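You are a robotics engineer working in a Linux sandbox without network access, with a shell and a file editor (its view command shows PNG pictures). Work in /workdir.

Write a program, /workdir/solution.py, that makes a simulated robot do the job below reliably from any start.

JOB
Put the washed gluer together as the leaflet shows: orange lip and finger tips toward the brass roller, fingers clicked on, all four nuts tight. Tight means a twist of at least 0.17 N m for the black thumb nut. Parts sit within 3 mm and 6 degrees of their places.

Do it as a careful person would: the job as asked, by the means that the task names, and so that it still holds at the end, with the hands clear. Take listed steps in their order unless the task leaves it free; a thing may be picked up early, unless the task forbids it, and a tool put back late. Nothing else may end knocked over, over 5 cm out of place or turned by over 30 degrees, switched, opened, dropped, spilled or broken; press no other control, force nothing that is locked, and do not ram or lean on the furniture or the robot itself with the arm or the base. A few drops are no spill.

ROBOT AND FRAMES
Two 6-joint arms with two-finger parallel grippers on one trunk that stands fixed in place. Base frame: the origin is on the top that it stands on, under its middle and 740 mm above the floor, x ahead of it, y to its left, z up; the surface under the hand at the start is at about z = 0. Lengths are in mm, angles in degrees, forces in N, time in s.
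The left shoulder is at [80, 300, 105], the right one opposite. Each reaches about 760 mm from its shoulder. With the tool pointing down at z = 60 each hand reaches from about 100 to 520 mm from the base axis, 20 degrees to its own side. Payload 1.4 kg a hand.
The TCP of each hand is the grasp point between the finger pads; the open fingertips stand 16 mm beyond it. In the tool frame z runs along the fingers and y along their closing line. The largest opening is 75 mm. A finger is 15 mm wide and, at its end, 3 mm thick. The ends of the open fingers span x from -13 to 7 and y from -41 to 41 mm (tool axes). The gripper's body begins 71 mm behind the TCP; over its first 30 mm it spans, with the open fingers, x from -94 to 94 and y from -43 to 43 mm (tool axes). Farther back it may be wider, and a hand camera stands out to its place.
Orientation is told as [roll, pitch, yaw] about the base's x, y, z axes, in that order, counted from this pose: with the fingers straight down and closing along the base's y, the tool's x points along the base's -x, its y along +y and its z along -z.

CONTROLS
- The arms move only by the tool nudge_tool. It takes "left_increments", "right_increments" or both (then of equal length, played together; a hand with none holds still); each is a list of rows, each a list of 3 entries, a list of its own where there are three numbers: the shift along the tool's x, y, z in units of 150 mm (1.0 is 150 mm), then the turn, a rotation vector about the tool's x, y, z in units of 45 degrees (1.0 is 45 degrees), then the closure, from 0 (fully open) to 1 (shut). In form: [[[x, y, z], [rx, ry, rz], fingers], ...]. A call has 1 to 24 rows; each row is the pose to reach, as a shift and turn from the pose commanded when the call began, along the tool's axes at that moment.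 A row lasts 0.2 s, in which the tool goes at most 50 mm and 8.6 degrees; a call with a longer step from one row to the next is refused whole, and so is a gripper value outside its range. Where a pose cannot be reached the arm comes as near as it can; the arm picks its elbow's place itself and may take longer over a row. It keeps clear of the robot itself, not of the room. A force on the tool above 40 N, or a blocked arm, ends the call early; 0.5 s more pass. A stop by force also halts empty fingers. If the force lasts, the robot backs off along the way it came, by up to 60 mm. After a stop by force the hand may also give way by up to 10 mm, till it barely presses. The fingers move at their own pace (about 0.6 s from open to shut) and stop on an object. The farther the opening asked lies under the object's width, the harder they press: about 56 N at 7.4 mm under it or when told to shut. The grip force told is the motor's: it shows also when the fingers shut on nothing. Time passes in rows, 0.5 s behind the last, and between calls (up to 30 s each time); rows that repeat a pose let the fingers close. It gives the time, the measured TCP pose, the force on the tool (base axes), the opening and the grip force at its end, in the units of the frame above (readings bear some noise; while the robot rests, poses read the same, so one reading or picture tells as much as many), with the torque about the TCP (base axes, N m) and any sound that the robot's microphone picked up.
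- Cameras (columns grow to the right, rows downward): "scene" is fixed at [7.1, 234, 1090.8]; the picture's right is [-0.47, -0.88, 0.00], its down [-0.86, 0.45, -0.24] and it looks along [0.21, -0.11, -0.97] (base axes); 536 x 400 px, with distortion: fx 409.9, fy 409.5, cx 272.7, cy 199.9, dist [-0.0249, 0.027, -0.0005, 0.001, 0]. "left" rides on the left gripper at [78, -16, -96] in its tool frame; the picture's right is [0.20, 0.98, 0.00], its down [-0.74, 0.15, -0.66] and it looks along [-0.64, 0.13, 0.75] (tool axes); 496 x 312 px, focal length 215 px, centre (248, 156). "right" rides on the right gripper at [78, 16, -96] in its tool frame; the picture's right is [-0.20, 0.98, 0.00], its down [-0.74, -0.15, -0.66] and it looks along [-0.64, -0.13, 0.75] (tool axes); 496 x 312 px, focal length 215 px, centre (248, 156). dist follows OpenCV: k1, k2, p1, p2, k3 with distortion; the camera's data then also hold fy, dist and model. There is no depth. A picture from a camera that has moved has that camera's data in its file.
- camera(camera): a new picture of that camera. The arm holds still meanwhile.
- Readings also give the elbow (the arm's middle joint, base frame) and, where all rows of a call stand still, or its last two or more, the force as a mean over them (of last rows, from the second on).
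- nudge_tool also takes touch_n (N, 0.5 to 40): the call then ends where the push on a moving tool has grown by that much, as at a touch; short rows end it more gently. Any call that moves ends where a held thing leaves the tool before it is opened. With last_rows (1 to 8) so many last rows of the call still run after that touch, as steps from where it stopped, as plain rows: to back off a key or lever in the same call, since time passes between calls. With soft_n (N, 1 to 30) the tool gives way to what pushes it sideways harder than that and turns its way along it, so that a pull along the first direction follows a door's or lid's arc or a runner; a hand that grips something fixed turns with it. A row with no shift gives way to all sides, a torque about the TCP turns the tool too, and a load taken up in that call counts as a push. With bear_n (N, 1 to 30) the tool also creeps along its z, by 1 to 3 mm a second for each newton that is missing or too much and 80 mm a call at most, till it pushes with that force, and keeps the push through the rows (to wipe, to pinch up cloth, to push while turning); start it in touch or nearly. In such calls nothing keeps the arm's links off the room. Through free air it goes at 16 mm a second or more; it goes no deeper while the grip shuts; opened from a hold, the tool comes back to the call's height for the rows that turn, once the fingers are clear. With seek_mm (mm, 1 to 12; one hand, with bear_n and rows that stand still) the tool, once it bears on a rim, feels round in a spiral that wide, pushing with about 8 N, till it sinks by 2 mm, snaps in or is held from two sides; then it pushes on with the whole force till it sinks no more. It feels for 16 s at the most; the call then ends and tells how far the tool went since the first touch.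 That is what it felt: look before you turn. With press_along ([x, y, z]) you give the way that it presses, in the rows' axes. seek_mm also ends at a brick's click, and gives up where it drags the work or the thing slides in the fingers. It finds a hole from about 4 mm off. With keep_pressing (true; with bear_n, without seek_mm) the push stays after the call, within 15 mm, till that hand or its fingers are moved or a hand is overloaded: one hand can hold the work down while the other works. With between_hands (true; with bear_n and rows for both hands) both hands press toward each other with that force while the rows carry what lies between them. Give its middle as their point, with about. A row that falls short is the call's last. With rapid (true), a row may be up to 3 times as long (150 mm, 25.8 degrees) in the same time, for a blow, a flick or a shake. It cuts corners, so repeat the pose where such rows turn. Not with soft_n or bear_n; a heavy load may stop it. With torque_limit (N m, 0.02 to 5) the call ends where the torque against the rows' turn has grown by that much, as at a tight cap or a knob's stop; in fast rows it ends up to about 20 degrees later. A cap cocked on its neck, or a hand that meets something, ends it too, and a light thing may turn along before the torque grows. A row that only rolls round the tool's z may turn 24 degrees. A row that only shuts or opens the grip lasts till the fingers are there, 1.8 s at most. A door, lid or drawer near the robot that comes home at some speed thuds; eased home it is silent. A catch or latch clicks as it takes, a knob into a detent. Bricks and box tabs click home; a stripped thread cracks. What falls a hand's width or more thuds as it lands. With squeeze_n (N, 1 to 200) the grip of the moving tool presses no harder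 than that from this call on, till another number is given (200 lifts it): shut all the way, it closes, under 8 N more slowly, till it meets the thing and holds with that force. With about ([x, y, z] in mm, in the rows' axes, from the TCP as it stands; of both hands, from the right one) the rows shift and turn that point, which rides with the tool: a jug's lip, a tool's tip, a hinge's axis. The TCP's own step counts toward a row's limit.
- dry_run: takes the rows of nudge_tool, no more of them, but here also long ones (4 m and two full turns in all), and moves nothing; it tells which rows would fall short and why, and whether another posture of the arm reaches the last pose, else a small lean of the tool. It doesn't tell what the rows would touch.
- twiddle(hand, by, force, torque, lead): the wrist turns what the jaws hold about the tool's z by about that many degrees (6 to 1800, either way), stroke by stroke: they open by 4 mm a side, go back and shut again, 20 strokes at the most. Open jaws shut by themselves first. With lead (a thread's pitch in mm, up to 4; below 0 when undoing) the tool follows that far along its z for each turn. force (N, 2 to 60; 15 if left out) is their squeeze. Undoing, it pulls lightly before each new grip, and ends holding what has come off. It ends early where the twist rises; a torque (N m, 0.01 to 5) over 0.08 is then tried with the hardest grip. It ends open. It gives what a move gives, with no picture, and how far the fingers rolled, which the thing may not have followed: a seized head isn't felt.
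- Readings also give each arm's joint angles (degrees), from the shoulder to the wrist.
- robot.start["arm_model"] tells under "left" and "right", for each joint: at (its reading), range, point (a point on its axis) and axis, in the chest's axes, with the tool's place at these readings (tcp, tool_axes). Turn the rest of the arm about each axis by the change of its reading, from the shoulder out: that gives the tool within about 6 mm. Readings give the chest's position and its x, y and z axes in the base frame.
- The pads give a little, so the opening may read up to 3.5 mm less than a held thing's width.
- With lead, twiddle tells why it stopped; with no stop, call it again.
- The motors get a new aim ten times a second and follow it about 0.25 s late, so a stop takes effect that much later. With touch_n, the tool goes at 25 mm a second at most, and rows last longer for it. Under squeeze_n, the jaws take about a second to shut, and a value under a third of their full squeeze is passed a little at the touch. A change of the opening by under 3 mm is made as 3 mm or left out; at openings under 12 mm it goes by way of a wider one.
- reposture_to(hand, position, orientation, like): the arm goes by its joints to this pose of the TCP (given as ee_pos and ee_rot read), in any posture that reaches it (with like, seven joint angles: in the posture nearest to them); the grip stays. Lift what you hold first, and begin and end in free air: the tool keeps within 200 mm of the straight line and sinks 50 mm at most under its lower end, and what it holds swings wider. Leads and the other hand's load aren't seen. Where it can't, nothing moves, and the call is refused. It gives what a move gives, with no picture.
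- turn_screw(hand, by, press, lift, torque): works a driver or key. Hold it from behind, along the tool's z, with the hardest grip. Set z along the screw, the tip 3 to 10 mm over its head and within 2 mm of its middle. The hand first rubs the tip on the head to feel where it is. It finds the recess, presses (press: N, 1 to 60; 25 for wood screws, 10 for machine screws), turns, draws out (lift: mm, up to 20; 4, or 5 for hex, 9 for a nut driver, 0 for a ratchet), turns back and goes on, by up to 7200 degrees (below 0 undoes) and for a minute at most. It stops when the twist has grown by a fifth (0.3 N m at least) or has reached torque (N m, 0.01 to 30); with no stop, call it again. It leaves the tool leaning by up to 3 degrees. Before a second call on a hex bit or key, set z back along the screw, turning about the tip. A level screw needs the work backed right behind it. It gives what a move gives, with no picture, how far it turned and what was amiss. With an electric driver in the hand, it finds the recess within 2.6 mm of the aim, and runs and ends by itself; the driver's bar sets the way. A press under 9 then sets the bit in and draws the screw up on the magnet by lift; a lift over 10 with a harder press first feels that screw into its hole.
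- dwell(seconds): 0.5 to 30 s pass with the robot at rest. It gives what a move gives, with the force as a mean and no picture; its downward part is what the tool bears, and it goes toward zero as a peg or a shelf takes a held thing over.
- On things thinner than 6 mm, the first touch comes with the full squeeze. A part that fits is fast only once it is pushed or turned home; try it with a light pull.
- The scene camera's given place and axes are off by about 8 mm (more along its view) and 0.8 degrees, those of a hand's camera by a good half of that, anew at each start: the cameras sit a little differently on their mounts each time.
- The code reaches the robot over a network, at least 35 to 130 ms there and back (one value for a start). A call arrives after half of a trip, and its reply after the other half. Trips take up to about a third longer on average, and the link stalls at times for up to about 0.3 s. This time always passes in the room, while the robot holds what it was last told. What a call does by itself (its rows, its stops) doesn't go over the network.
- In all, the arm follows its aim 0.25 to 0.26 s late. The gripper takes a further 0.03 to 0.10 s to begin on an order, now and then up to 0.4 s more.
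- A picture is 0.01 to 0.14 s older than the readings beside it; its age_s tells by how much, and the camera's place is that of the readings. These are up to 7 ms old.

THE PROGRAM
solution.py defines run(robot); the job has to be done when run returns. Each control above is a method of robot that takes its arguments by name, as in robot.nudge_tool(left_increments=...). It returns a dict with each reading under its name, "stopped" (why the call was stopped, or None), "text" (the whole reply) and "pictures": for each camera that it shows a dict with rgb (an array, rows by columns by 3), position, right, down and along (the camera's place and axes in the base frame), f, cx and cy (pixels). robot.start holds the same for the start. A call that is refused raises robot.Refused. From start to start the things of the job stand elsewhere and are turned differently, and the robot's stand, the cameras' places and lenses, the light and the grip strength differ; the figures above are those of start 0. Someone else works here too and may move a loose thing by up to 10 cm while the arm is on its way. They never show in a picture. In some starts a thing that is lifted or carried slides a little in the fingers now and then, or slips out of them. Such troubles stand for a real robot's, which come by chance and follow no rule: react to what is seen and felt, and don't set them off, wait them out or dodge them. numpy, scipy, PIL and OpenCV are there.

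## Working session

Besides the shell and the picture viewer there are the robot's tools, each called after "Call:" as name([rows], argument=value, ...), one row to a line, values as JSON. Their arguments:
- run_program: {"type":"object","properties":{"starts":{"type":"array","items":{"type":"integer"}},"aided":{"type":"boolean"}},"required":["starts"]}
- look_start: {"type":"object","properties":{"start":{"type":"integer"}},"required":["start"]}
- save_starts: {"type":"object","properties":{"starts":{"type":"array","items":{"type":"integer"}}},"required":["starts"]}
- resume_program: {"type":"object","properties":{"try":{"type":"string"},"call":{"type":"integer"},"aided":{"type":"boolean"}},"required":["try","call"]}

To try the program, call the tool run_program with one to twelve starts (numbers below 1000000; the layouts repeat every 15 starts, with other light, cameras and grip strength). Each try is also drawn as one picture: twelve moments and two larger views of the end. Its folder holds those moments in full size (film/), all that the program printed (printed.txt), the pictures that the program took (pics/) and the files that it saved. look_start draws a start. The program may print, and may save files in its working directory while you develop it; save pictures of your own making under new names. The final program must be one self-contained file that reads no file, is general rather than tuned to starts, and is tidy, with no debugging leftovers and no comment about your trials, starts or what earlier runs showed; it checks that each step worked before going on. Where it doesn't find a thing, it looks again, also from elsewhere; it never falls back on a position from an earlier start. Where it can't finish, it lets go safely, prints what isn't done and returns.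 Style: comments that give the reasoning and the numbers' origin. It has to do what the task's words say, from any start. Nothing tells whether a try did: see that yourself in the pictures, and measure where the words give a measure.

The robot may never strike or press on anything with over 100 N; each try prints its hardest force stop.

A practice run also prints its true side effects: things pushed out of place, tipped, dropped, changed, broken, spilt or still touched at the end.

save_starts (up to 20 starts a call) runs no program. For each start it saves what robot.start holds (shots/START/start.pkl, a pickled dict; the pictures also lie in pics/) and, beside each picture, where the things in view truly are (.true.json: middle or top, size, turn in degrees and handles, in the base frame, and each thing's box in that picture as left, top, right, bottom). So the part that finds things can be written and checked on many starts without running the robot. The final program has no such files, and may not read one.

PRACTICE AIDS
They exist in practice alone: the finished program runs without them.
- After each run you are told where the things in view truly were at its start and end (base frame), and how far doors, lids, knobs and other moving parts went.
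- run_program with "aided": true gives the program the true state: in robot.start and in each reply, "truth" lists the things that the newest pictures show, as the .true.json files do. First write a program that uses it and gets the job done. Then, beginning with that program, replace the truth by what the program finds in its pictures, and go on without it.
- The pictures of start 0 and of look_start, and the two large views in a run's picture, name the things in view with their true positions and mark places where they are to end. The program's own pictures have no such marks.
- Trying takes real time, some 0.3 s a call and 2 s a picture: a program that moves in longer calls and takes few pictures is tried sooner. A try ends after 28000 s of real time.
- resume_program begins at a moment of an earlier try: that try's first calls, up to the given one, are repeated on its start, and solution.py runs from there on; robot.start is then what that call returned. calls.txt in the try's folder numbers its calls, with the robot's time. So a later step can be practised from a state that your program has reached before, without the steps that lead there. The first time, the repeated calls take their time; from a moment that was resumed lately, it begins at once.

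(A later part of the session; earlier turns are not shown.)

```bash
cd /workdir; grep -n "==\|push\|TROUBLE\|fitted\|STOP\|SOUND\|CRASH" runs/033_start63/notes.txt | cut -c1-170
```

```text
1:[327 p79] == brass finger ('right', (0, 0, 3), 0, 14) True seat  [392.    13.19  56.8    0.     0.    -0.68]
31:[369 p86]   push 25.00 False
36:[396 p87]   push 31.00 False
40:[423 p88]   push 31.00 False
43:[434 p89]   fitted 0.46 183 0.38
46:[437 p90]   fitted 0.50 179 -0.17
49:[440 p91]   fitted 0.79 175 -0.07
52:[441 p92]   fitted 0.82 175 -0.05
53:[441 p92] TROUBLE it does not sit in its place
54:[441 p92] == brass finger ('left', (0, 0, 3), 0, 14) True seat  [392.    13.19  56.8    0.     0.    -0.68]
57:[448 p93]   fitted 0.54 164 0.04
58:[448 p93] TROUBLE it is not in the frame
62:[452 p95]   fitted 0.69 59 0.83
63:[452 p95] == brass finger ('left', (0, 0, 3), 0, 14) True seat  [392.    13.19  56.8    0.     0.    -0.68]
66:[456 p96]   fitted 0.46 181 0.12
67:[456 p96] TROUBLE it is not in the frame
70:[457 p97]   fitted 0.51 181 0.21
73:[460 p98]   fitted 0.63 180 0.78
74:[460 p98] == brass finger ('left', (0, 0, 3), 0, 14) True seat  [392.    13.19  56.8    0.     0.    -0.68]
77:[464 p99]   fitted 0.58 173 14.83
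81:[466 p100]   fitted 0.47 181 0.22
82:[466 p100] TROUBLE it is not in the frame
86:[470 p102]   fitted 0.70 79 1.50
87:[470 p102] == brass finger ('left', (0, 0, 3), 0, 14) True seat  [392.    13.19  56.8    0.     0.    -0.68]
90:[474 p103]   fitted 0.47 173 -0.01
91:[474 p103] TROUBLE it is not in the frame
94:[475 p104]   fitted 0.45 173 0.15
97:[478 p105]   fitted 0.63 180 0.55
98:[478 p105] == brass finger ('left', (0, 0, 3), 0, 14) True seat  [392.    13.19  56.8    0.     0.    -0.68]
101:[482 p106]   fitted 0.42 165 3.24
102:[482 p106] TROUBLE it is not in the frame
106:[486 p108]   fitted 0.63 57 0.60
107:[486 p108] == brass finger ('left', (0, 0, 3), 0, 14) True seat  [392.    13.19  56.8    0.     0.    -0.68]
110:[490 p109]   fitted 0.48 172 0.01
111:[490 p109] TROUBLE it is not in the frame
114:[491 p110]   fitted 0.47 171 0.07
117:[494 p111]   fitted 0.59 180 0.50
118:[494 p111] == brass finger ('left', (0, 0, 3), 0, 14) True seat  [392.    13.19  56.8    0.     0.    -0.68]
121:[498 p112]   fitted 0.53 167 0.05
122:[498 p112] TROUBLE it is not in the frame
126:[502 p114]   fitted 0.72 71 2.09
127:[502 p114] == brass finger ('left', (0, 0, 3), 0, 14) True seat  [392.    13.19  56.8    0.     0.    -0.68]
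130:[506 p115]   fitted 0.43 173 0.06
131:[506 p115] TROUBLE it is not in the frame
134:[507 p116]   fitted 0.48 173 0.08
137:[510 p117]   fitted 0.61 180 2.45
138:[510 p117] == brass finger ('left', (0, 0, 3), 0, 14) True seat  [392.    13.19  56.8    0.     0.    -0.68]
141:[514 p118]   fitted 0.46 167 0.11
142:[514 p118] TROUBLE it is not in the frame
146:[518 p120]   fitted 0.76 75 0.97
147:[518 p120] == brass finger ('left', (0, 0, 3), 0, 14) True seat  [392.    13.19  56.8    0.     0.    -0.68]
150:[522 p121]   fitted 0.48 169 -0.02
151:[522 p121] TROUBLE it is not in the frame
154:[523 p122]   fitted 0.52 169 0.10
157:[526 p123]   fitted 0.60 180 0.77
158:[526 p123] == brass finger ('left', (0, 0, 3), 0, 14) True seat  [392.    13.19  56.8    0.     0.    -0.68]
161:[530 p124]   fitted 0.59 140 21.15
165:[532 p125]   fitted 0.51 181 0.04
166:[532 p125] TROUBLE it is not in the frame
170:[536 p127]   fitted 0.74 81 1.73
171:[536 p127] == brass finger ('left', (0, 0, 3), 0, 14) True seat  [392.    13.19  56.8    0.     0.    -0.68]
174:[540 p128]   fitted 0.55 170 15.21
178:[542 p129]   fitted 0.50 181 0.18
179:[542 p129] TROUBLE it is not in the frame
182:[543 p130]   fitted 0.57 181 0.16
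183:[543 p130] == brass finger ('left', (0, 0, 3), 0, 14) True seat  [392.    13.19  56.8    0.     0.    -0.68]
186:[547 p131]   fitted 0.57 181 0.21
190:[550 p132]   fitted 0.50 181 0.08
191:[550 p132] TROUBLE it is not in the frame
195:[554 p134]   fitted 0.71 68 0.78
196:[554 p134] == brass finger ('left', (0, 0, 3), 0, 14) True seat  [392.    13.19  56.8    0.     0.    -0.68]
199:[558 p135]   fitted 0.55 182 -0.09
203:[561 p136]   fitted 0.53 181 0.01
204:[561 p136] TROUBLE it is not in the frame
207:[562 p137]   fitted 0.53 181 0.06
210:[565 p138]   fitted 0.52 180 2.67
213:[568 p139]   fitted 0.59 180 -0.24
214:[568 p139] == brass finger ('left', (0, 0, 3), 0, 14) True seat  [392.    13.19  56.8    0.     0.    -0.68]
217:[572 p140]   fitted 0.46 181 0.05
218:[572 p140] TROUBLE it is not in the frame
222:[576 p142]   fitted 0.74 68 0.62
223:[576 p142] == brass finger ('left', (0, 0, 3), 0, 14) True seat  [392.    13.19  56.8    0.     0.    -0.68]
226:[580 p143]   fitted 0.55 172 0.11
227:[580 p143] TROUBLE it is not in the frame
230:[581 p144]   fitted 0.53 173 0.13
233:[584 p145]   fitted 0.61 180 0.57
234:[584 p145] == brass finger ('left', (0, 0, 3), 0, 14) True seat  [392.    13.19  56.8    0.     0.    -0.68]
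237:[588 p146]   fitted 0.45 165 -0.01
238:[588 p146] TROUBLE it is not in the frame
242:[592 p148]   fitted 0.69 70 0.99
243:[592 p148] == brass finger ('left', (0, 0, 3), 0, 14) True seat  [392.    13.19  56.8    0.     0.    -0.68]
246:[596 p149]   fitted 0.53 171 0.09
247:[596 p149] TROUBLE it is not in the frame
250:[597 p150]   fitted 0.53 171 0.07
253:[600 p151]   fitted 0.58 180 0.75
254:[600 p151] == brass finger ('left', (0, 0, 3), 0, 14) True seat  [392.    13.19  56.8    0.     0.    -0.68]
257:[604 p152]   fitted 0.47 182 0.07
258:[604 p152] TROUBLE it is not in the frame
262:[608 p154]   fitted 0.79 66 0.65
263:[608 p154] == brass finger ('left', (0, 0, 3), 0, 14) True seat  [392.    13.19  56.8    0.     0.    -0.68]
266:[612 p155]   fitted 0.53 176 0.07
267:[612 p155] TROUBLE it is not in the frame
270:[613 p156]   fitted 0.57 176 0.06
271:[613 p156] == brass finger ('left', (0, 0, 3), 0, 14) True seat  [392.    13.19  56.8    0.     0.    -0.68]
274:[617 p157]   fitted 0.49 166 -0.12
275:[617 p157] TROUBLE it is not in the frame
279:[621 p159]   fitted 0.75 77 1.86
280:[621 p159] == brass finger ('left', (0, 0, 3), 0, 14) True seat  [392.    13.19  56.8    0.     0.    -0.68]
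283:[625 p160]   fitted 0.46 173 0.09
284:[625 p160] TROUBLE it is not in the frame
287:[626 p161]   fitted 0.54 173 0.10
290:[629 p162]   fitted 0.61 180 0.65
291:[629 p162] == brass finger ('left', (0, 0, 3), 0, 14) True seat  [392.    13.19  56.8    0.     0.    -0.68]
294:[633 p163]   fitted 0.46 165 -0.06
295:[633 p163] TROUBLE it is not in the frame
296:[633 p163] CRASH Traceback (most recent call last):
```

```bash
cd /workdir && ls && wc -l src/*.py && cat build.py && cat e8.py && cat ed.py
```

```text
build.py
dv.py
e1.py
e2.py
e3.py
e4.py
e5.py
e6.py
e7.py
e8.py
ed.py
endpics.py
ex.py
exp_topple.py
final_v6.py
final_v7.py
final_v8.py
fm.py
gm.pkl
gm.py
kin.py
ld.py
lint.py
mask5.pkl
meas.py
nn.py
pics
pm.py
prog.py
prog_old.py
runs
shots
solution.py
src
src_v1
src_v2
src_v3
src_v4
src_v5
src_v6
src_v7
src_v8
ss.py
start0
t1.pkl
t1.py
t10.py
t11.py
t12.py
t13.py
t14.py
t15.py
t16.py
t17.py
t18.py
t19.py
t2.pkl
t2.py
t20.py
t21.py
t22.py
t23.py
t24.py
t25.py
t26.py
t27.py
t28.py
t29.py
t3.pkl
t3.py
t30.py
t31.py
t32.py
t33.pkl
t33.py
t34.py
t35.py
t36.py
t37.py
t38.py
t39.py
t4.pkl
t4.py
t40.py
t41.py
t42.py
t43.py
t44.py
t5.py
t50.py
t51.py
t52.py
t53.py
t54.py
t55.py
t56.py
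t57.pkl
t57.py
t58.py
t59.py
t6.py
t60.py
t61.py
t62.py
t63.py
t64.py
t65.py
t7.py
t8.pkl
t8.py
t9.py
v
    57 src/dev.py
   107 src/p0_head.py
   333 src/p1_shapes.py
   199 src/p2_vision.py
   285 src/p3_arm.py
   298 src/p4_parts.py
   320 src/p5_bench.py
   199 src/p6_plans.py
   400 src/p7_handling.py
    89 src/p8_nuts.py
   162 src/p9_job.py
  2449 total
import glob,sys,re
src='\n\n'.join(open(f).read() for f in sorted(glob.glob('/workdir/src/p*.py')))
if 'final' in sys.argv:
    open('/workdir/solution.py','w').write(''.join(l for l in src.splitlines(True) if not l.rstrip().endswith('# dbg')))
else:
    dev=src+'\n\n'+open('/workdir/src/dev.py').read()
    open('/workdir/prog.py','w').write(dev)
    extra=[a for a in sys.argv[1:] if a.endswith('.py')]
    open('/workdir/solution.py','w').write(dev+''.join('\n'+open(a).read() for a in extra))
@guarded
def run(robot):
    robot.start = pickle.load(open('/workdir/shots/3/start.pkl', 'rb'))
    job = Job(robot); restore(job, '/workdir/runs/032_start63', 13); b, h, pl = job.bench, job.handler, job.planner
    DEV['world'] = lambda: dict(frame=b.frame, parts=[(p.kind.name + getattr(p.kind, 'label', ''), p.pose, p.in_hand, p.seat is not None) for p in b.parts], leaflet=[p for _, p in b.leaflet])
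    for seat in FINGER.seats:
        job.fill(FINGER, seat); print('clicked', seat[1, 3])
    job.withdraw()
def sub(p, old, new, n=1):
    p='/workdir/src/'+p; s=open(p).read(); assert s.count(old)>=1, (p, old); open(p,'w').write(s.replace(old,new,n))
def between(p, a, b, new):
    p='/workdir/src/'+p; s=open(p).read(); i=s.index(a); j=s.index(b,i) if b else len(s); open(p,'w').write(s[:i]+new+s[j:])
A,P,B,PL,H,N,J,V='p3_arm.py','p4_parts.py','p5_bench.py','p6_plans.py','p7_handling.py','p8_nuts.py','p9_job.py','p2_vision.py'
```

```bash
cd /workdir && cat src/p9*.py
```

```text
# ---------------------------------------------------------------------------------------------
# The job
# ---------------------------------------------------------------------------------------------

# The leaflet's order. Each part drops in from above and is in the way of those before it.
ORDER = PAN, BRONZE_BEARING, BRASS_ROLLER, WIPER, PEG_BAR, FINGER, NYLON_BEARING, BLACK_ROLLER, CAP, NUT, PLATE
MOVES = 24  # for one seat, counting stops on the way and tries that fail


class Job:
    def __init__(self, robot):
        self.bench = Bench(robot)
        self.planner, self.handler = Planner(self.bench), Handler(self.bench)
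        self.troubles = Trouble, robot.Refused
        self.arm = self.bench.arms[0]  # the one that worked last

    def part_in(self, seat):
        return next((part for part in self.bench.parts if part.fitted and gap(part.seat, seat)[0] < 1), None)

    def find_again(self, kind, seat):
        """Looks for missing parts: one that got away over its seat may have dropped into it."""
        bench = self.bench
        point = bench.last_seen.get(kind, bench.frame)[:3, 3]
        if kind in bench.last_seen and norm((point - (bench.frame @ seat)[:3, 3])[:2]) < 20:
            part = Part(kind, bench.frame @ seat)
            part.seat, part.taken_from = seat, None
            height = self.handler.height_seen(self.arm, part, kind.proud + 3)
            if height < 25:
                part.fitted = height < kind.proud + 3 and kind is not FINGER  # a finger still needs its click
                bench.parts.append(part)
        if bench.missing(kind):
            bench.look_round(kind, point)

    def check_strip(self):
        """Makes sure of the strip's place before the feed plate is put on it."""
        bench = self.bench
        if bench.missing(STRIP):
            bench.look_round(STRIP, next(part for part in bench.parts if part.kind is PLATE).pose[:3, 3])
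        for strip in [part for part in bench.parts if part.kind is STRIP]:
            arm = min(bench.arms, key=lambda arm: norm(strip.pose[:3, 3] - arm.foot))
            bench.make_room(arm)
            if view := bench.look_at(arm, strip.pose[:3, 3], 230):
                self.handler.see_lying(view, strip, 7)

    def move(self, kind, seat, back=False):
        """Takes a part of this kind to the seat or a step toward it, or else from there back to the table."""
        bench, handler = self.bench, self.handler
        if bench.missing(kind):
            self.find_again(kind, seat)
            if self.part_in(seat):
                return
        loose = [part for part in bench.parts if part.kind.upright is kind and part.seat is None]
        if kind is PLATE and loose and loose[0].pose[2, 3] < 3:
            self.check_strip()
        try:
            plan = self.planner.next_move(kind, seat)
        except Trouble:
            for part in bench.parts:
                part.refused.clear()  # a grip that failed once is better than none
            for part in loose:
                bench.lose(part, part.pose)  # it may have been seen wrongly from afar
            raise
        note('==', kind.name, plan.grip.key, plan.purpose == 'seat', plan.purpose, getattr(plan.part.kind, 'label', ''), untwist(plan.target) * U)  # dbg
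        self.arm, seat = plan.grip.arm, inv(bench.frame) @ plan.target
        plan.part.refused.add(plan.grip.key)  # till it has worked
        handler.pick(plan.part, plan.grip)
        if back:
            self.empty_hands()
        elif plan.purpose == "seat":
            handler.put_in(self.arm, seat)
        elif plan.purpose == "rest":
            handler.put_down(self.arm, plan.target)
        else:
            handler.tumble(self.arm, plan.target)
        plan.part.refused.clear()

    def move_finger(self, seat):
        """The same for a finger. If they go right down but none clicks, the peg bar is put in the other way round."""
        bar, fingers = self.part_in(PEG_BAR.seats[0]), [part for part in self.bench.parts if part.kind is FINGER]
        if bar is None:
            self.move(PEG_BAR, PEG_BAR.seats[0])
        elif self.handler.silent < 2 or any(part.fitted for part in fingers):
            self.move(FINGER, seat)
        elif any(part.seat is not None for part in fingers):
            self.move(FINGER, seat, back=True)
        else:
            print("The fingers do not click, so the peg bar is turned round.")
            bar.pose, bar.seat, bar.fitted = bar.pose @ HALF_TURN, bar.seat @ HALF_TURN, False
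            self.handler.silent = 0

    def empty_hands(self):
        for arm in self.bench.arms:
            places = self.planner.resting_places(arm)
            for _ in range(4):
                note('TROUBLE in recovery', arm.stop) if _ else None  # dbg
                with suppress(*self.troubles):
                    self.handler.empty_hand(arm, places)
                    break
            if arm.held:
                self.handler.set_down_here(arm)

    def check_frame(self):
        view = self.bench.look_at(self.arm, moved(self.bench.frame, (0, 0, 40)), 260)
        if view is not None:
            self.handler.see_frame(view)

    def fill(self, kind, seat):
        """Works on one seat till its part is in, and tight if it is a nut."""
        reason = "it took too many moves"
        troubles = 0
        for _ in range(MOVES):
            part = self.part_in(seat)
            try:
                if troubles > 1:  # perhaps the frame has been shifted
                    troubles = 0
                    self.check_frame()
                if part is None and kind is FINGER:
                    self.move_finger(seat)
                elif part is None:
                    self.move(kind, seat)
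                elif kind is NUT and not part.tight:
                    grip, yaws = self.planner.strokes(part)
                    note('== turn nut', grip.key, True)  # dbg
                    self.arm = grip.arm
                    part.refused.add(grip.key)  # another try gets another grip
                    NutTurner(self.handler, part, grip, yaws).tighten()
                else:
                    return
            except self.troubles as trouble:
                note('TROUBLE', trouble)  # dbg
                reason, troubles = str(trouble).split(";")[0], troubles + 1
                print(f"Setback with the {kind.name}: {reason}.")
                self.empty_hands()
        raise Trouble(f"{kind.name}: {reason}")

    def withdraw(self):
        for arm in self.bench.arms:
            try:
                if arm.held:
                    self.handler.set_down_here(arm)
                self.bench.park(arm)
            except self.troubles:
                with suppress(*self.troubles):
                    arm.rise(60)


def run(robot):
    job = Job(robot)
    DEV['world'] = lambda: dict(frame=job.bench.frame, parts=[(p.kind.name + getattr(p.kind, 'label', ''), p.pose, p.in_hand, p.seat is not None) for p in job.bench.parts], leaflet=[p for _, p in job.bench.leaflet])  # dbg
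    steps = [(kind, seat) for kind in ORDER for seat in kind.seats]
    try:
        job.bench.begin()
        while steps:
            checkpoint(job, len(steps))  # dbg
            job.fill(*steps[0])
            steps.pop(0)
        print("The gluer is put together.")
    except Exception as trouble:  # whatever has gone wrong, the hands have to let go and withdraw
        note('CRASH', __import__('traceback').format_exc()) if not isinstance(trouble, job.troubles) else None  # dbg
        # Later parts would shut out the one that is missing, so the work ends here.
        print(f"Stopped ({trouble}). Not done:", ", ".join(kind.name for kind, _ in steps))
    job.withdraw()
```

```bash
cd /workdir && cat src/p7*.py
```

```text
# ---------------------------------------------------------------------------------------------
# Picking up and putting in
# ---------------------------------------------------------------------------------------------

# Offsets (mm) to try when a part does not go in; the fits leave about 0.5 mm each way.
SEARCH = [(0, 0), (0, 0), (0, 0.8), (0, -0.8), (0.8, 0), (-0.8, 0), (0, 1.6), (0, -1.6), (0.9, 0.9), (-0.9, -0.9),
          (0.9, -0.9), (-0.9, 0.9), (1.6, 0), (-1.6, 0)]
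SEARCH_TIPPED = [(x, 0) for x in (0, 0.8, -0.8, 1.6, -1.6, 0, 2.4, -2.4)]  # tipping has taken care of y
PADS = (1.6, 0, 9)  # the middle of the fingertips' hold, in the tool's axes


class Handler:
    def __init__(self, bench):
        self.bench = bench
        self.silent = 0  # how often a finger has gone right down on its peg without a click

    # Measuring

    def see_frame(self, view, extra=()):
        """The frame's pose in the axes of this picture, in which the arm's remaining errors cancel."""
        bench = self.bench

        def fit_from(start, sigma, anchor, expected=None):
            others = [(shape, start @ inv(bench.frame) @ pose) for shape, pose in bench.assembly()] + list(extra)
            return view.fit(FRAME, start, sigma, anchor, others, (5, 4, 3, 2, 1.5, 1.5), expected)

        # The calibrated arm is still off by a millimetre or two, enough for a single fit to catch on wrong edges.
        fit = max((fit_from(shift(*offset) @ bench.frame, sigmas(1.5, 0.3), view.tool, bench.frame)
                   for offset in grid(2, 2, view.tool[:3, :3].T)),
                  key=lambda each: each.share - 0.01 * gap(view.tool, each.pose @ inv(bench.frame) @ view.tool)[0])
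        note('  frame', fit.share, fit.count, untwist(inv(view.tool) @ fit.pose @ inv(bench.frame) @ view.tool) * U)  # dbg
        if fit.share > 0.65 or fit.count < 80:
            return fit.pose
        # It stands loose, so it may have been shifted.
        starts = view.sweep(FRAME, [bench.frame @ turn(yaw=yaw) for yaw in range(-20, 21, 2)], grid(100, 2.5), count=6)
        wide = max((fit_from(start, sigmas((5, 5, 1.5), (0.3, 0.3, 2)), start) for start in starts),
                   key=lambda each: each.share * (each.count > 80))
        note('  WIDE frame', wide.share, wide.count, untwist(inv(bench.frame) @ wide.pose) * U)  # dbg
        if wide.share > max(0.7, fit.share + 0.15):
            if gap(wide.pose, bench.frame)[0] > 4:
                bench.move_frame(wide.pose)
            return wide.pose
        if fit.share < 0.45:
            raise Trouble("the frame is not where it was")
        return fit.pose

    def see_lying(self, view, part, reach):
        """Refines the pose of a loose part."""
        kind, before, others, guesses = part.kind, part.pose, self.bench.obstacles([part]), [part.pose]
        if is_flat(part.pose):
            rest = min((*kind.rests, kind.floor), key=lambda z: abs(z - part.pose[2, 3]))
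            # The arm may be 3 mm higher or lower than it reads; only a large part's size in the picture shows that.
            guesses = [shift(*part.pose[:2, 3], rest + z) @ turn(yaw=yaw_of(part.pose))
                       for z in ((-3, -1.5, 0, 1.5) if kind.shape.radius > 60 else (0,))]
        fit = lying(view, kind, guesses, 12 if part.fallen else reach, reach, others)
        note('  lying', fit.share, fit.likeness, fit.count, untwist(inv(part.pose) @ fit.pose) * U)  # dbg
        if kind.toppled and (part.fallen or fit.likeness < 0.6):
            # Its sides look much alike: from close by, the right one wins by 0.06 or more.
            bar = max(0.7, fit.likeness + 0.04)
            spots = [shift(*fit.pose[:2, 3]) @ turn(yaw=yaw_of(fit.pose) + yaw) for yaw in (0, 180)]
            for side in kind.sides():
                for poses in side.flat() + (side.propped() if kind.upright is FINGER else []):
                    guesses = [spot @ pose for spot in spots for pose in poses]
                    other = lying(view, side, guesses, 12, min(90, side.unsure), others)
                    note('  side', getattr(side, 'label', 'up'), other.likeness, tilt_of(other.pose)) if other.likeness > bar - 0.15 else None  # dbg
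                    stable = is_flat(other.pose) or clearance([(side.shape, other.pose)], others) < 4
                    if stable and other.likeness > bar:
                        fit, part.kind, bar = other, side, other.likeness
        if fit.likeness < 0.5:
            self.bench.lose(part, part.pose)
            raise Trouble("it is not where it was")
        part.pose = fit.pose
        part.tell_ends(before @ part.ends)
        if part.kind is not kind or gap(part.pose, before)[1] > 20:
            raise Trouble("it lies otherwise than it seemed")

    def see_held(self, view, part):
        """Finds a held part's place in the hand. Flat pads leave it free to slide in x and z and to swing about y."""
        expected = view.tool @ part.grasped
        sight = view.tool @ shift(*PADS) @ turn(pitch=-35)  # its z is the camera's line of sight
        # Blur changes a small part's size by 1 to 3 %, so its distance is trusted to the grasp, not to the picture.
        sigma = sigmas((1, 0.3, 0.2), (0.5, 1, 0.5))
        fit = view.fit(part.shape, view.tool @ part.in_hand, sigma, sight, expected=expected)
        for swing, slide in ((15, 9), (50, 24)):
            angles = grid(swing, min(4, np.degrees(2 / part.shape.radius)), [[1]])[:, 0]
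            swung = [view.tool @ about(PADS, turn(pitch=angle)) @ inv(view.tool) @ expected for angle in angles]
            starts = view.sweep(part.shape, swung, grid(slide, 1.0, view.tool[:3, [0, 2]].T), count=5)
            slid = max((view.fit(part.shape, start, sigmas((3, 0.3, 1.5), (0.7, 4, 0.7)), sight, expected=expected)
                        for start in starts), key=lambda each: each.share)
            note('  held', 'SLID' if slid.share > max(0.6, fit.share + 0.1) else '', '%.0f/%.0f' % (100 * fit.share, 100 * slid.share), untwist(inv(sight) @ (slid if slid.share > max(0.6, fit.share + 0.1) else fit).pose @ inv(expected) @ sight) * U)  # dbg
            if slid.share > max(0.6, fit.share + 0.1):
                fit, part.grasped = slid, inv(view.tool) @ slid.pose
            if fit.share > 0.6:  # the right place gives 0.7 or more
                break
        part.in_hand = inv(view.tool) @ fit.pose
        return fit.share > 0.5

    def see_seat(self, view, part, seat):
        """The pose of a part's seat in the axes of this picture."""
        held = [(part.shape, view.tool @ part.in_hand if part.pose is None else part.pose)]
        frame = self.see_frame(view, held)
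        if part.kind is FINGER:  # the peg bar has 0.8 mm of play, which the pegs share
            bar = frame @ PEG_BAR.seats[0]
            others = held + [(FRAME, frame)] + self.bench.assembly(but=PEG_BAR)
            fit = view.fit(PEG_BAR.shape, bar, sigmas((0.5, 0.8, 0.4), (0.2, 0.5, 0.2)), others=others)
            note('  pegs', fit.share, fit.count, untwist(inv(bar) @ fit.pose) * U)  # dbg
            frame = fit.pose @ inv(PEG_BAR.seats[0])
        return frame @ seat

    def see_fitted(self, view, part):
        """A part's seat in the axes of this picture, and how high over it the part stands (None if it is not there)."""
        target = self.see_seat(view, part, part.seat)
        others = [(FRAME, target @ inv(part.seat))] + self.bench.assembly(but=part.kind)
        fits = [view.fit(part.shape, raised(target, z), sigmas((0.5, 0.5, 2), 0.7), others=others)
                for z in range(0, 25, 3)]
        fit = max(fits, key=lambda each: each.share - 0.005 * abs(each.pose[2, 3] - target[2, 3]))
        note('  fitted', fit.share, fit.count, fit.pose[2, 3] - target[2, 3])  # dbg
        return target, fit.pose[2, 3] - target[2, 3] if fit.share > 0.55 else None

    def see_loose(self, view, part, reach):
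        """Refines the pose of a part that is to be picked up, be it from the table or from the frame."""
        if part.seat is None:
            return self.see_lying(view, part, reach)
        target, height = self.see_fitted(view, part)
        if height is None:
            self.bench.lose(part, part.pose)
            raise Trouble("it is not in the frame")
        part.pose = raised(target, height)

    def height_seen(self, arm, part, limit):
        """How high a part stands over its seat (infinite if it is not there). Over `limit`, more views are asked."""
        least = np.inf
        for yaw in (None, 0, 60, -60):
            view = arm.picture() if yaw is None else self.bench.look_at(arm, part.pose[:3, 3], 190, yaws=(yaw,))
            height = None if view is None else self.see_fitted(view, part)[1]
            least = least if height is None else min(least, height)
            if least < limit:
                break
        return least

    # Picking up

    def pick(self, part, grip):
        bench, arm, kind = self.bench, grip.arm, part.kind
        hover, slack = grip.access(part)
        bench.make_room(arm)
        bench.travel(arm, arm.needs(raised(part.pose @ grip.tool, hover)))
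        arm.set_grip(grip.width + slack)
        self.see_loose(arm.picture(), part, 7)
        arm.go(raised(part.pose @ grip.tool, 6))
        self.see_loose(arm.picture(), part, 3)
        arm.straight(part.pose @ grip.tool, step=3, push=0.7)  # without the push, friction leaves it 1.4 mm short
        note('  at grasp', arm.lag)  # dbg
        arm.set_grip(0)
        note('  closed', arm.opening, arm.lag, DEV['reply'][arm.side + '_finger_force'])  # dbg
        if not grip.width - 4 < arm.opening < grip.width + 3:
            raise Trouble("the fingers did not get hold of it")
        # The pads centre the part and square it up.
        miss = untwist(inv(arm.pose) @ part.pose @ grip.tool)
        part.in_hand = part.grasped = twist(miss * [1, 0, 1, 0, 1, 0]) @ inv(grip.tool)
        if part.seat is None:
            part.taken_from = part.pose
        arm.held, arm.stop, part.pose, part.seat, part.width = part, "", None, None, grip.width
        arm.weight, arm.load_point = kind.weight, moved(part.in_hand, part.shape.centre)
        arm.go(raised(arm.pose_at(arm.goal), hover), tolerance=1.2)
        note('  lifted', arm.weight, arm.opening)  # dbg
        self.look_at_held(arm)

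    def look_at_held(self, arm):
        view = arm.picture()
        if not self.see_held(view, arm.held):
            raise Trouble("it does not sit in the fingers as it should")
        return view

    # Putting down

    def let_go(self, arm, pose, rise):
        part = arm.held
        arm.relax(0.0)
        arm.set_grip(part.width + RELEASE_GAP)
        arm.held, part.pose, arm.load_point = None, pose, np.zeros(3)
        note('  released', arm.lag)  # dbg
        arm.rise(rise)

    def lower_onto_table(self, arm, pose):
        part = arm.held
        self.bench.travel(arm, arm.needs(raised(pose, HOVER) @ inv(part.in_hand)))
        self.see_held(arm.picture(), part)
        arm.go(raised(pose, 8) @ inv(part.in_hand))
        arm.straight(raised(pose, -3) @ inv(part.in_hand), step=3)
        note('  down', arm.lag)  # dbg

    def put_down(self, arm, pose):
        self.lower_onto_table(arm, pose)
        self.let_go(arm, shift(*(arm.pose @ arm.held.in_hand)[:2, 3], pose[2, 3]) @ turn(yaw=yaw_of(pose)), HOVER)

    def tumble(self, arm, pose):
        """Stands a toppled part on an edge and draws the fingers out lengthwise. A look has to show how it fell."""
        part = arm.held
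        self.lower_onto_table(arm, pose)
        self.let_go(arm, pose, 0)
        self.bench.lose(part, pose)
        arm.straight(arm.pose_at(arm.goal) @ shift(z=-25), step=3)
        arm.rise(HOVER)

    # Putting in

    def line_up(self, arm, seat, offset):
        """Brings the held part to an offset from its seat, and gives the seat's pose as this arm sees it."""
        part, target = arm.held, self.bench.frame @ seat
        for _ in range(3):
            arm.go(target @ offset @ inv(part.in_hand), tolerance=1.2)
            view = self.look_at_held(arm)
            target = self.see_seat(view, part, seat)
            distance, angle = gap(target @ offset, view.tool @ part.in_hand)
            note('  line up', untwist(inv(target @ offset) @ view.tool @ part.in_hand) * U)  # dbg
            if distance < 3 and angle < 1.5:
                break
        return target

    def height_over(self, arm, target):
        return (inv(target) @ arm.pose @ arm.held.in_hand)[2, 3]

    def tipped_way(self, arm, seat):
        """Offsets from the seat that get a part between walls which leave under 1 mm of play and have no lead-in.

        Tipped, its low side goes in while the other is 10 mm higher. Slid against the low side's wall, it has all
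        its play at the other side, which then comes down.
        """
        part, kind, obstacles = arm.held, arm.held.kind, self.bench.obstacles()
        steps = [(-4, kind.entry + 10, 1), (-4, kind.ledge - 0.5, 1), (3.5, kind.ledge - 0.5, 1),
                 (2.5, kind.ledge - 6, 0), (0, kind.ledge - 6, 0)]  # toward the low side, height, share of the tip
        ways = []
        for end in SIGNS:
            for side in SIGNS if kind.tip[1] else (0,):
                tip = np.multiply(kind.tip, (-end, side))
                way = [shift(kind.aside + side * toward, end * toward, z) @ turn(*share * tip)
                       for toward, z, share in steps]
                tools = [self.bench.frame @ seat @ offset @ inv(part.in_hand) for offset in way]
                joints = [arm.joints_for(tool, arm.goal) for tool in tools]
                if all(q is not None for q in joints):
                    room = min(clearance(hand_bodies(tool, arm.opening), obstacles, 4.0) for tool in tools)
                    ways.append((min(arm.spare(q) for q in joints) + 3 * room, way))
                    note('  way', end, side, room, min(arm.spare(q) for q in joints))  # dbg
        if not ways:
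            raise Trouble("it is out of reach")
        return max(ways, key=lambda each: each[0])[1]

    def tip_in(self, arm, target, way):
        """Follows a tipped way; gives up where the low side catches, since pressing would swing it in the fingers."""
        log = []  # dbg
        for offset in way[1:]:
            arm.straight(target @ offset @ inv(arm.held.in_hand), step=2.5)
            if self.height_over(arm, target) > arm.held.kind.ledge + 2:
                arm.shake()
            log.append('%.1f,%.1f,%.1f,%.1f,%.1f,%.1f' % tuple(untwist(inv(target) @ arm.pose @ arm.held.in_hand) * U))  # dbg
            if self.height_over(arm, target) > arm.held.kind.ledge + 2:
                note('  end first CAUGHT', *log)  # dbg
                return False
        note('  end first', *log)  # dbg
        return True

    def sink(self, arm, target):
        """Lowers the held part onto its seat with a few newtons, shaking it where it is held up."""
        stalls, height = 0, self.height_over(arm, target)
        log = []  # dbg
        while stalls < 3 and height > 1.0:
            # The arm yields 2 mm to a newton, so 9 mm of lead press with 4.5 N at most.
            goal = max(height - 9, -3)
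            arm.straight(raised(target, goal) @ inv(arm.held.in_hand), step=3, push=1.5 * stalls, shake=stalls > 0)
            before, height = height, self.height_over(arm, target)
            stalls = 0 if height < before - 5 else stalls + 1
            log.append('%.1f,%.1f,%.1f' % tuple(untwist(inv(target) @ arm.pose @ arm.held.in_hand)[:3]))  # dbg
        note('  sink', *log)  # dbg
        return height

    def feel_along(self, arm, target, height):
        """Slides a part that stands on its peg to and fro along the line of sight, where its place is least sure."""
        along = arm.pose[:3, 0] * [1, 1, 0]
        log = []  # dbg
        for reach in (4, -5, 6, 0):
            pose = shift(*along / norm(along) * reach) @ raised(target, height)
            arm.straight(pose @ inv(arm.held.in_hand), step=1, push=1.5)
            log.append('%.1f,%.1f,%.1f' % tuple(untwist(inv(target) @ arm.pose @ arm.held.in_hand)[:3]))  # dbg
            if self.height_over(arm, target) < height - 2:
                break
        note('  feel', *log)  # dbg
        return self.sink(arm, target)

    def click_on(self, arm, most):
        """Presses a finger onto its peg, harder and harder till it snaps."""
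        force = 4.0
        while force < most and not arm.snapped:
            force += 3
            arm.follow([arm.goal] * 2, push=force)
        note('  push', force, arm.snapped)  # dbg
        for force in np.arange(force, 0, -4):
            arm.follow([arm.goal], push=force)

    def press_home(self, arm, part):
        """Clicks a finger that stands loose on its peg, with the fingertips on its top to either side of the hole."""
        arm.set_grip(6)
        top = raised(self.see_seat(arm.picture(), part, part.seat), 13.7)[:3, 3]
        tool = arm.pose_at(arm.goal)
        corner = min(moved(tool, [(-3.8, 0, 16), (7, 0, 16)]), key=lambda point: point[2])
        tool = shift(*top - corner) @ tool
        arm.go(raised(tool, 7), tolerance=0.6)
        arm.straight(raised(tool, -1), step=2)
        self.click_on(arm, 31)  # over the 25 N that a push fit may need, short of the robot's stop at 40 N
        arm.relax(0.0)
        arm.rise(part.kind.entry + 14)

    def approach(self, arm, seat):
        """Carries the held part to just above its guides."""
        bench, part = self.bench, arm.held
        offset = shift(seat[0, 0] * part.kind.aside, 0, part.kind.entry + 14)

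        def goal():
            return arm.needs(bench.frame @ seat @ offset @ inv(part.in_hand))

        # Before it goes down among the posts, a look shows whether it has slid or the frame has been shifted.
        column = bench.column(arm, goal())
        above = next((q for q in column if lowest(bench.bodies(arm, arm.pose_at(q))) > STUD_TOP + 10), column[-1])
        if above is not column[0]:
            bench.travel(arm, above)
            view = self.look_at_held(arm)
            self.see_frame(view, [(part.shape, view.tool @ part.in_hand)])
        bench.travel(arm, goal())
        self.line_up(arm, seat, offset)

    def insert(self, arm, seat):
        """Lowers the held part into its guides till it is felt to be down, or heard to click."""
        part, kind = arm.held, arm.held.kind
        self.approach(arm, seat)
        for dx, dy in SEARCH_TIPPED if kind.ledge else SEARCH:
            way = self.tipped_way(arm, seat) if kind.ledge else [shift(z=kind.entry + 4.5)]
            target = shift(dx, dy) @ self.line_up(arm, seat, way[0])
            arm.go(target @ way[0] @ inv(part.in_hand), tolerance=0.8 if kind.ledge else 0.5)
            if kind.ledge and not self.tip_in(arm, target, way):
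                continue
            height = self.sink(arm, target)
            if kind is FINGER and height > 3.5 and not arm.snapped:
                height = self.feel_along(arm, target, height)
            if kind is FINGER and height < 4:
                self.click_on(arm, 25)  # harder, and it slides in the fingertips
            if height < kind.proud + 2 or kind is FINGER and arm.snapped:  # caught on a rim, it is 3.6 mm high or more
                return
            arm.straight(raised(target, kind.entry + 4) @ inv(part.in_hand), step=4)
        raise Trouble("it does not go in")

    def put_in(self, arm, seat):
        part, kind = arm.held, arm.held.kind
        arm.snapped = False
        try:
            self.insert(arm, seat)
        except Trouble:
            if not (kind is FINGER and arm.snapped):  # lifted after its click, a finger would take the peg bar along
                raise
        part.seat = seat
        self.let_go(arm, raised(self.bench.frame @ seat, kind.proud), kind.entry + 14)
        if kind is FINGER:
            for _ in range(2):
                with suppress(Trouble):
                    if not arm.snapped:
                        self.press_home(arm, part)
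            part.fitted = arm.snapped
            self.silent += not arm.snapped and self.height_seen(arm, part, 3) < 3
        else:
            part.fitted = self.height_seen(arm, part, kind.proud + 3) < kind.proud + 3
        self.see_fitted(arm.picture(), part) if kind is FINGER else None  # dbg
        if not part.fitted:
            raise Trouble("it does not sit in its place")

    def empty_hand(self, arm, places):
        """After trouble: finds out whether the hand still holds its part, and if so puts it down at the next place."""
        part = arm.held
        if part:
            arm.relax(part.kind.weight)
            if "left the tool" in arm.stop or abs(arm.opening - part.width) > 4:
                self.bench.lose(part, arm.pose @ part.in_hand)
                arm.held, arm.load_point = None, np.zeros(3)
        arm.stop = ""
        if arm.held:
            place = next(places, None)
            if place is None:
                raise Trouble("there is no place to put it down")
            self.put_down(arm, place)
        elif arm.grip == 0:
            arm.relax(0.0)
            arm.set_grip(arm.opening + RELEASE_GAP)

    def set_down_here(self, arm):
        """The last resort: lowers the held part till something bears it, and lets go. A look has to find it again."""
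        part = arm.held
        for _ in range(40):
            arm.straight(raised(arm.pose_at(arm.goal), -6), step=3)
            if arm.lag[2] > 6:
                break
        self.let_go(arm, arm.pose @ part.in_hand, HOVER)
        self.bench.lose(part, part.pose)
```

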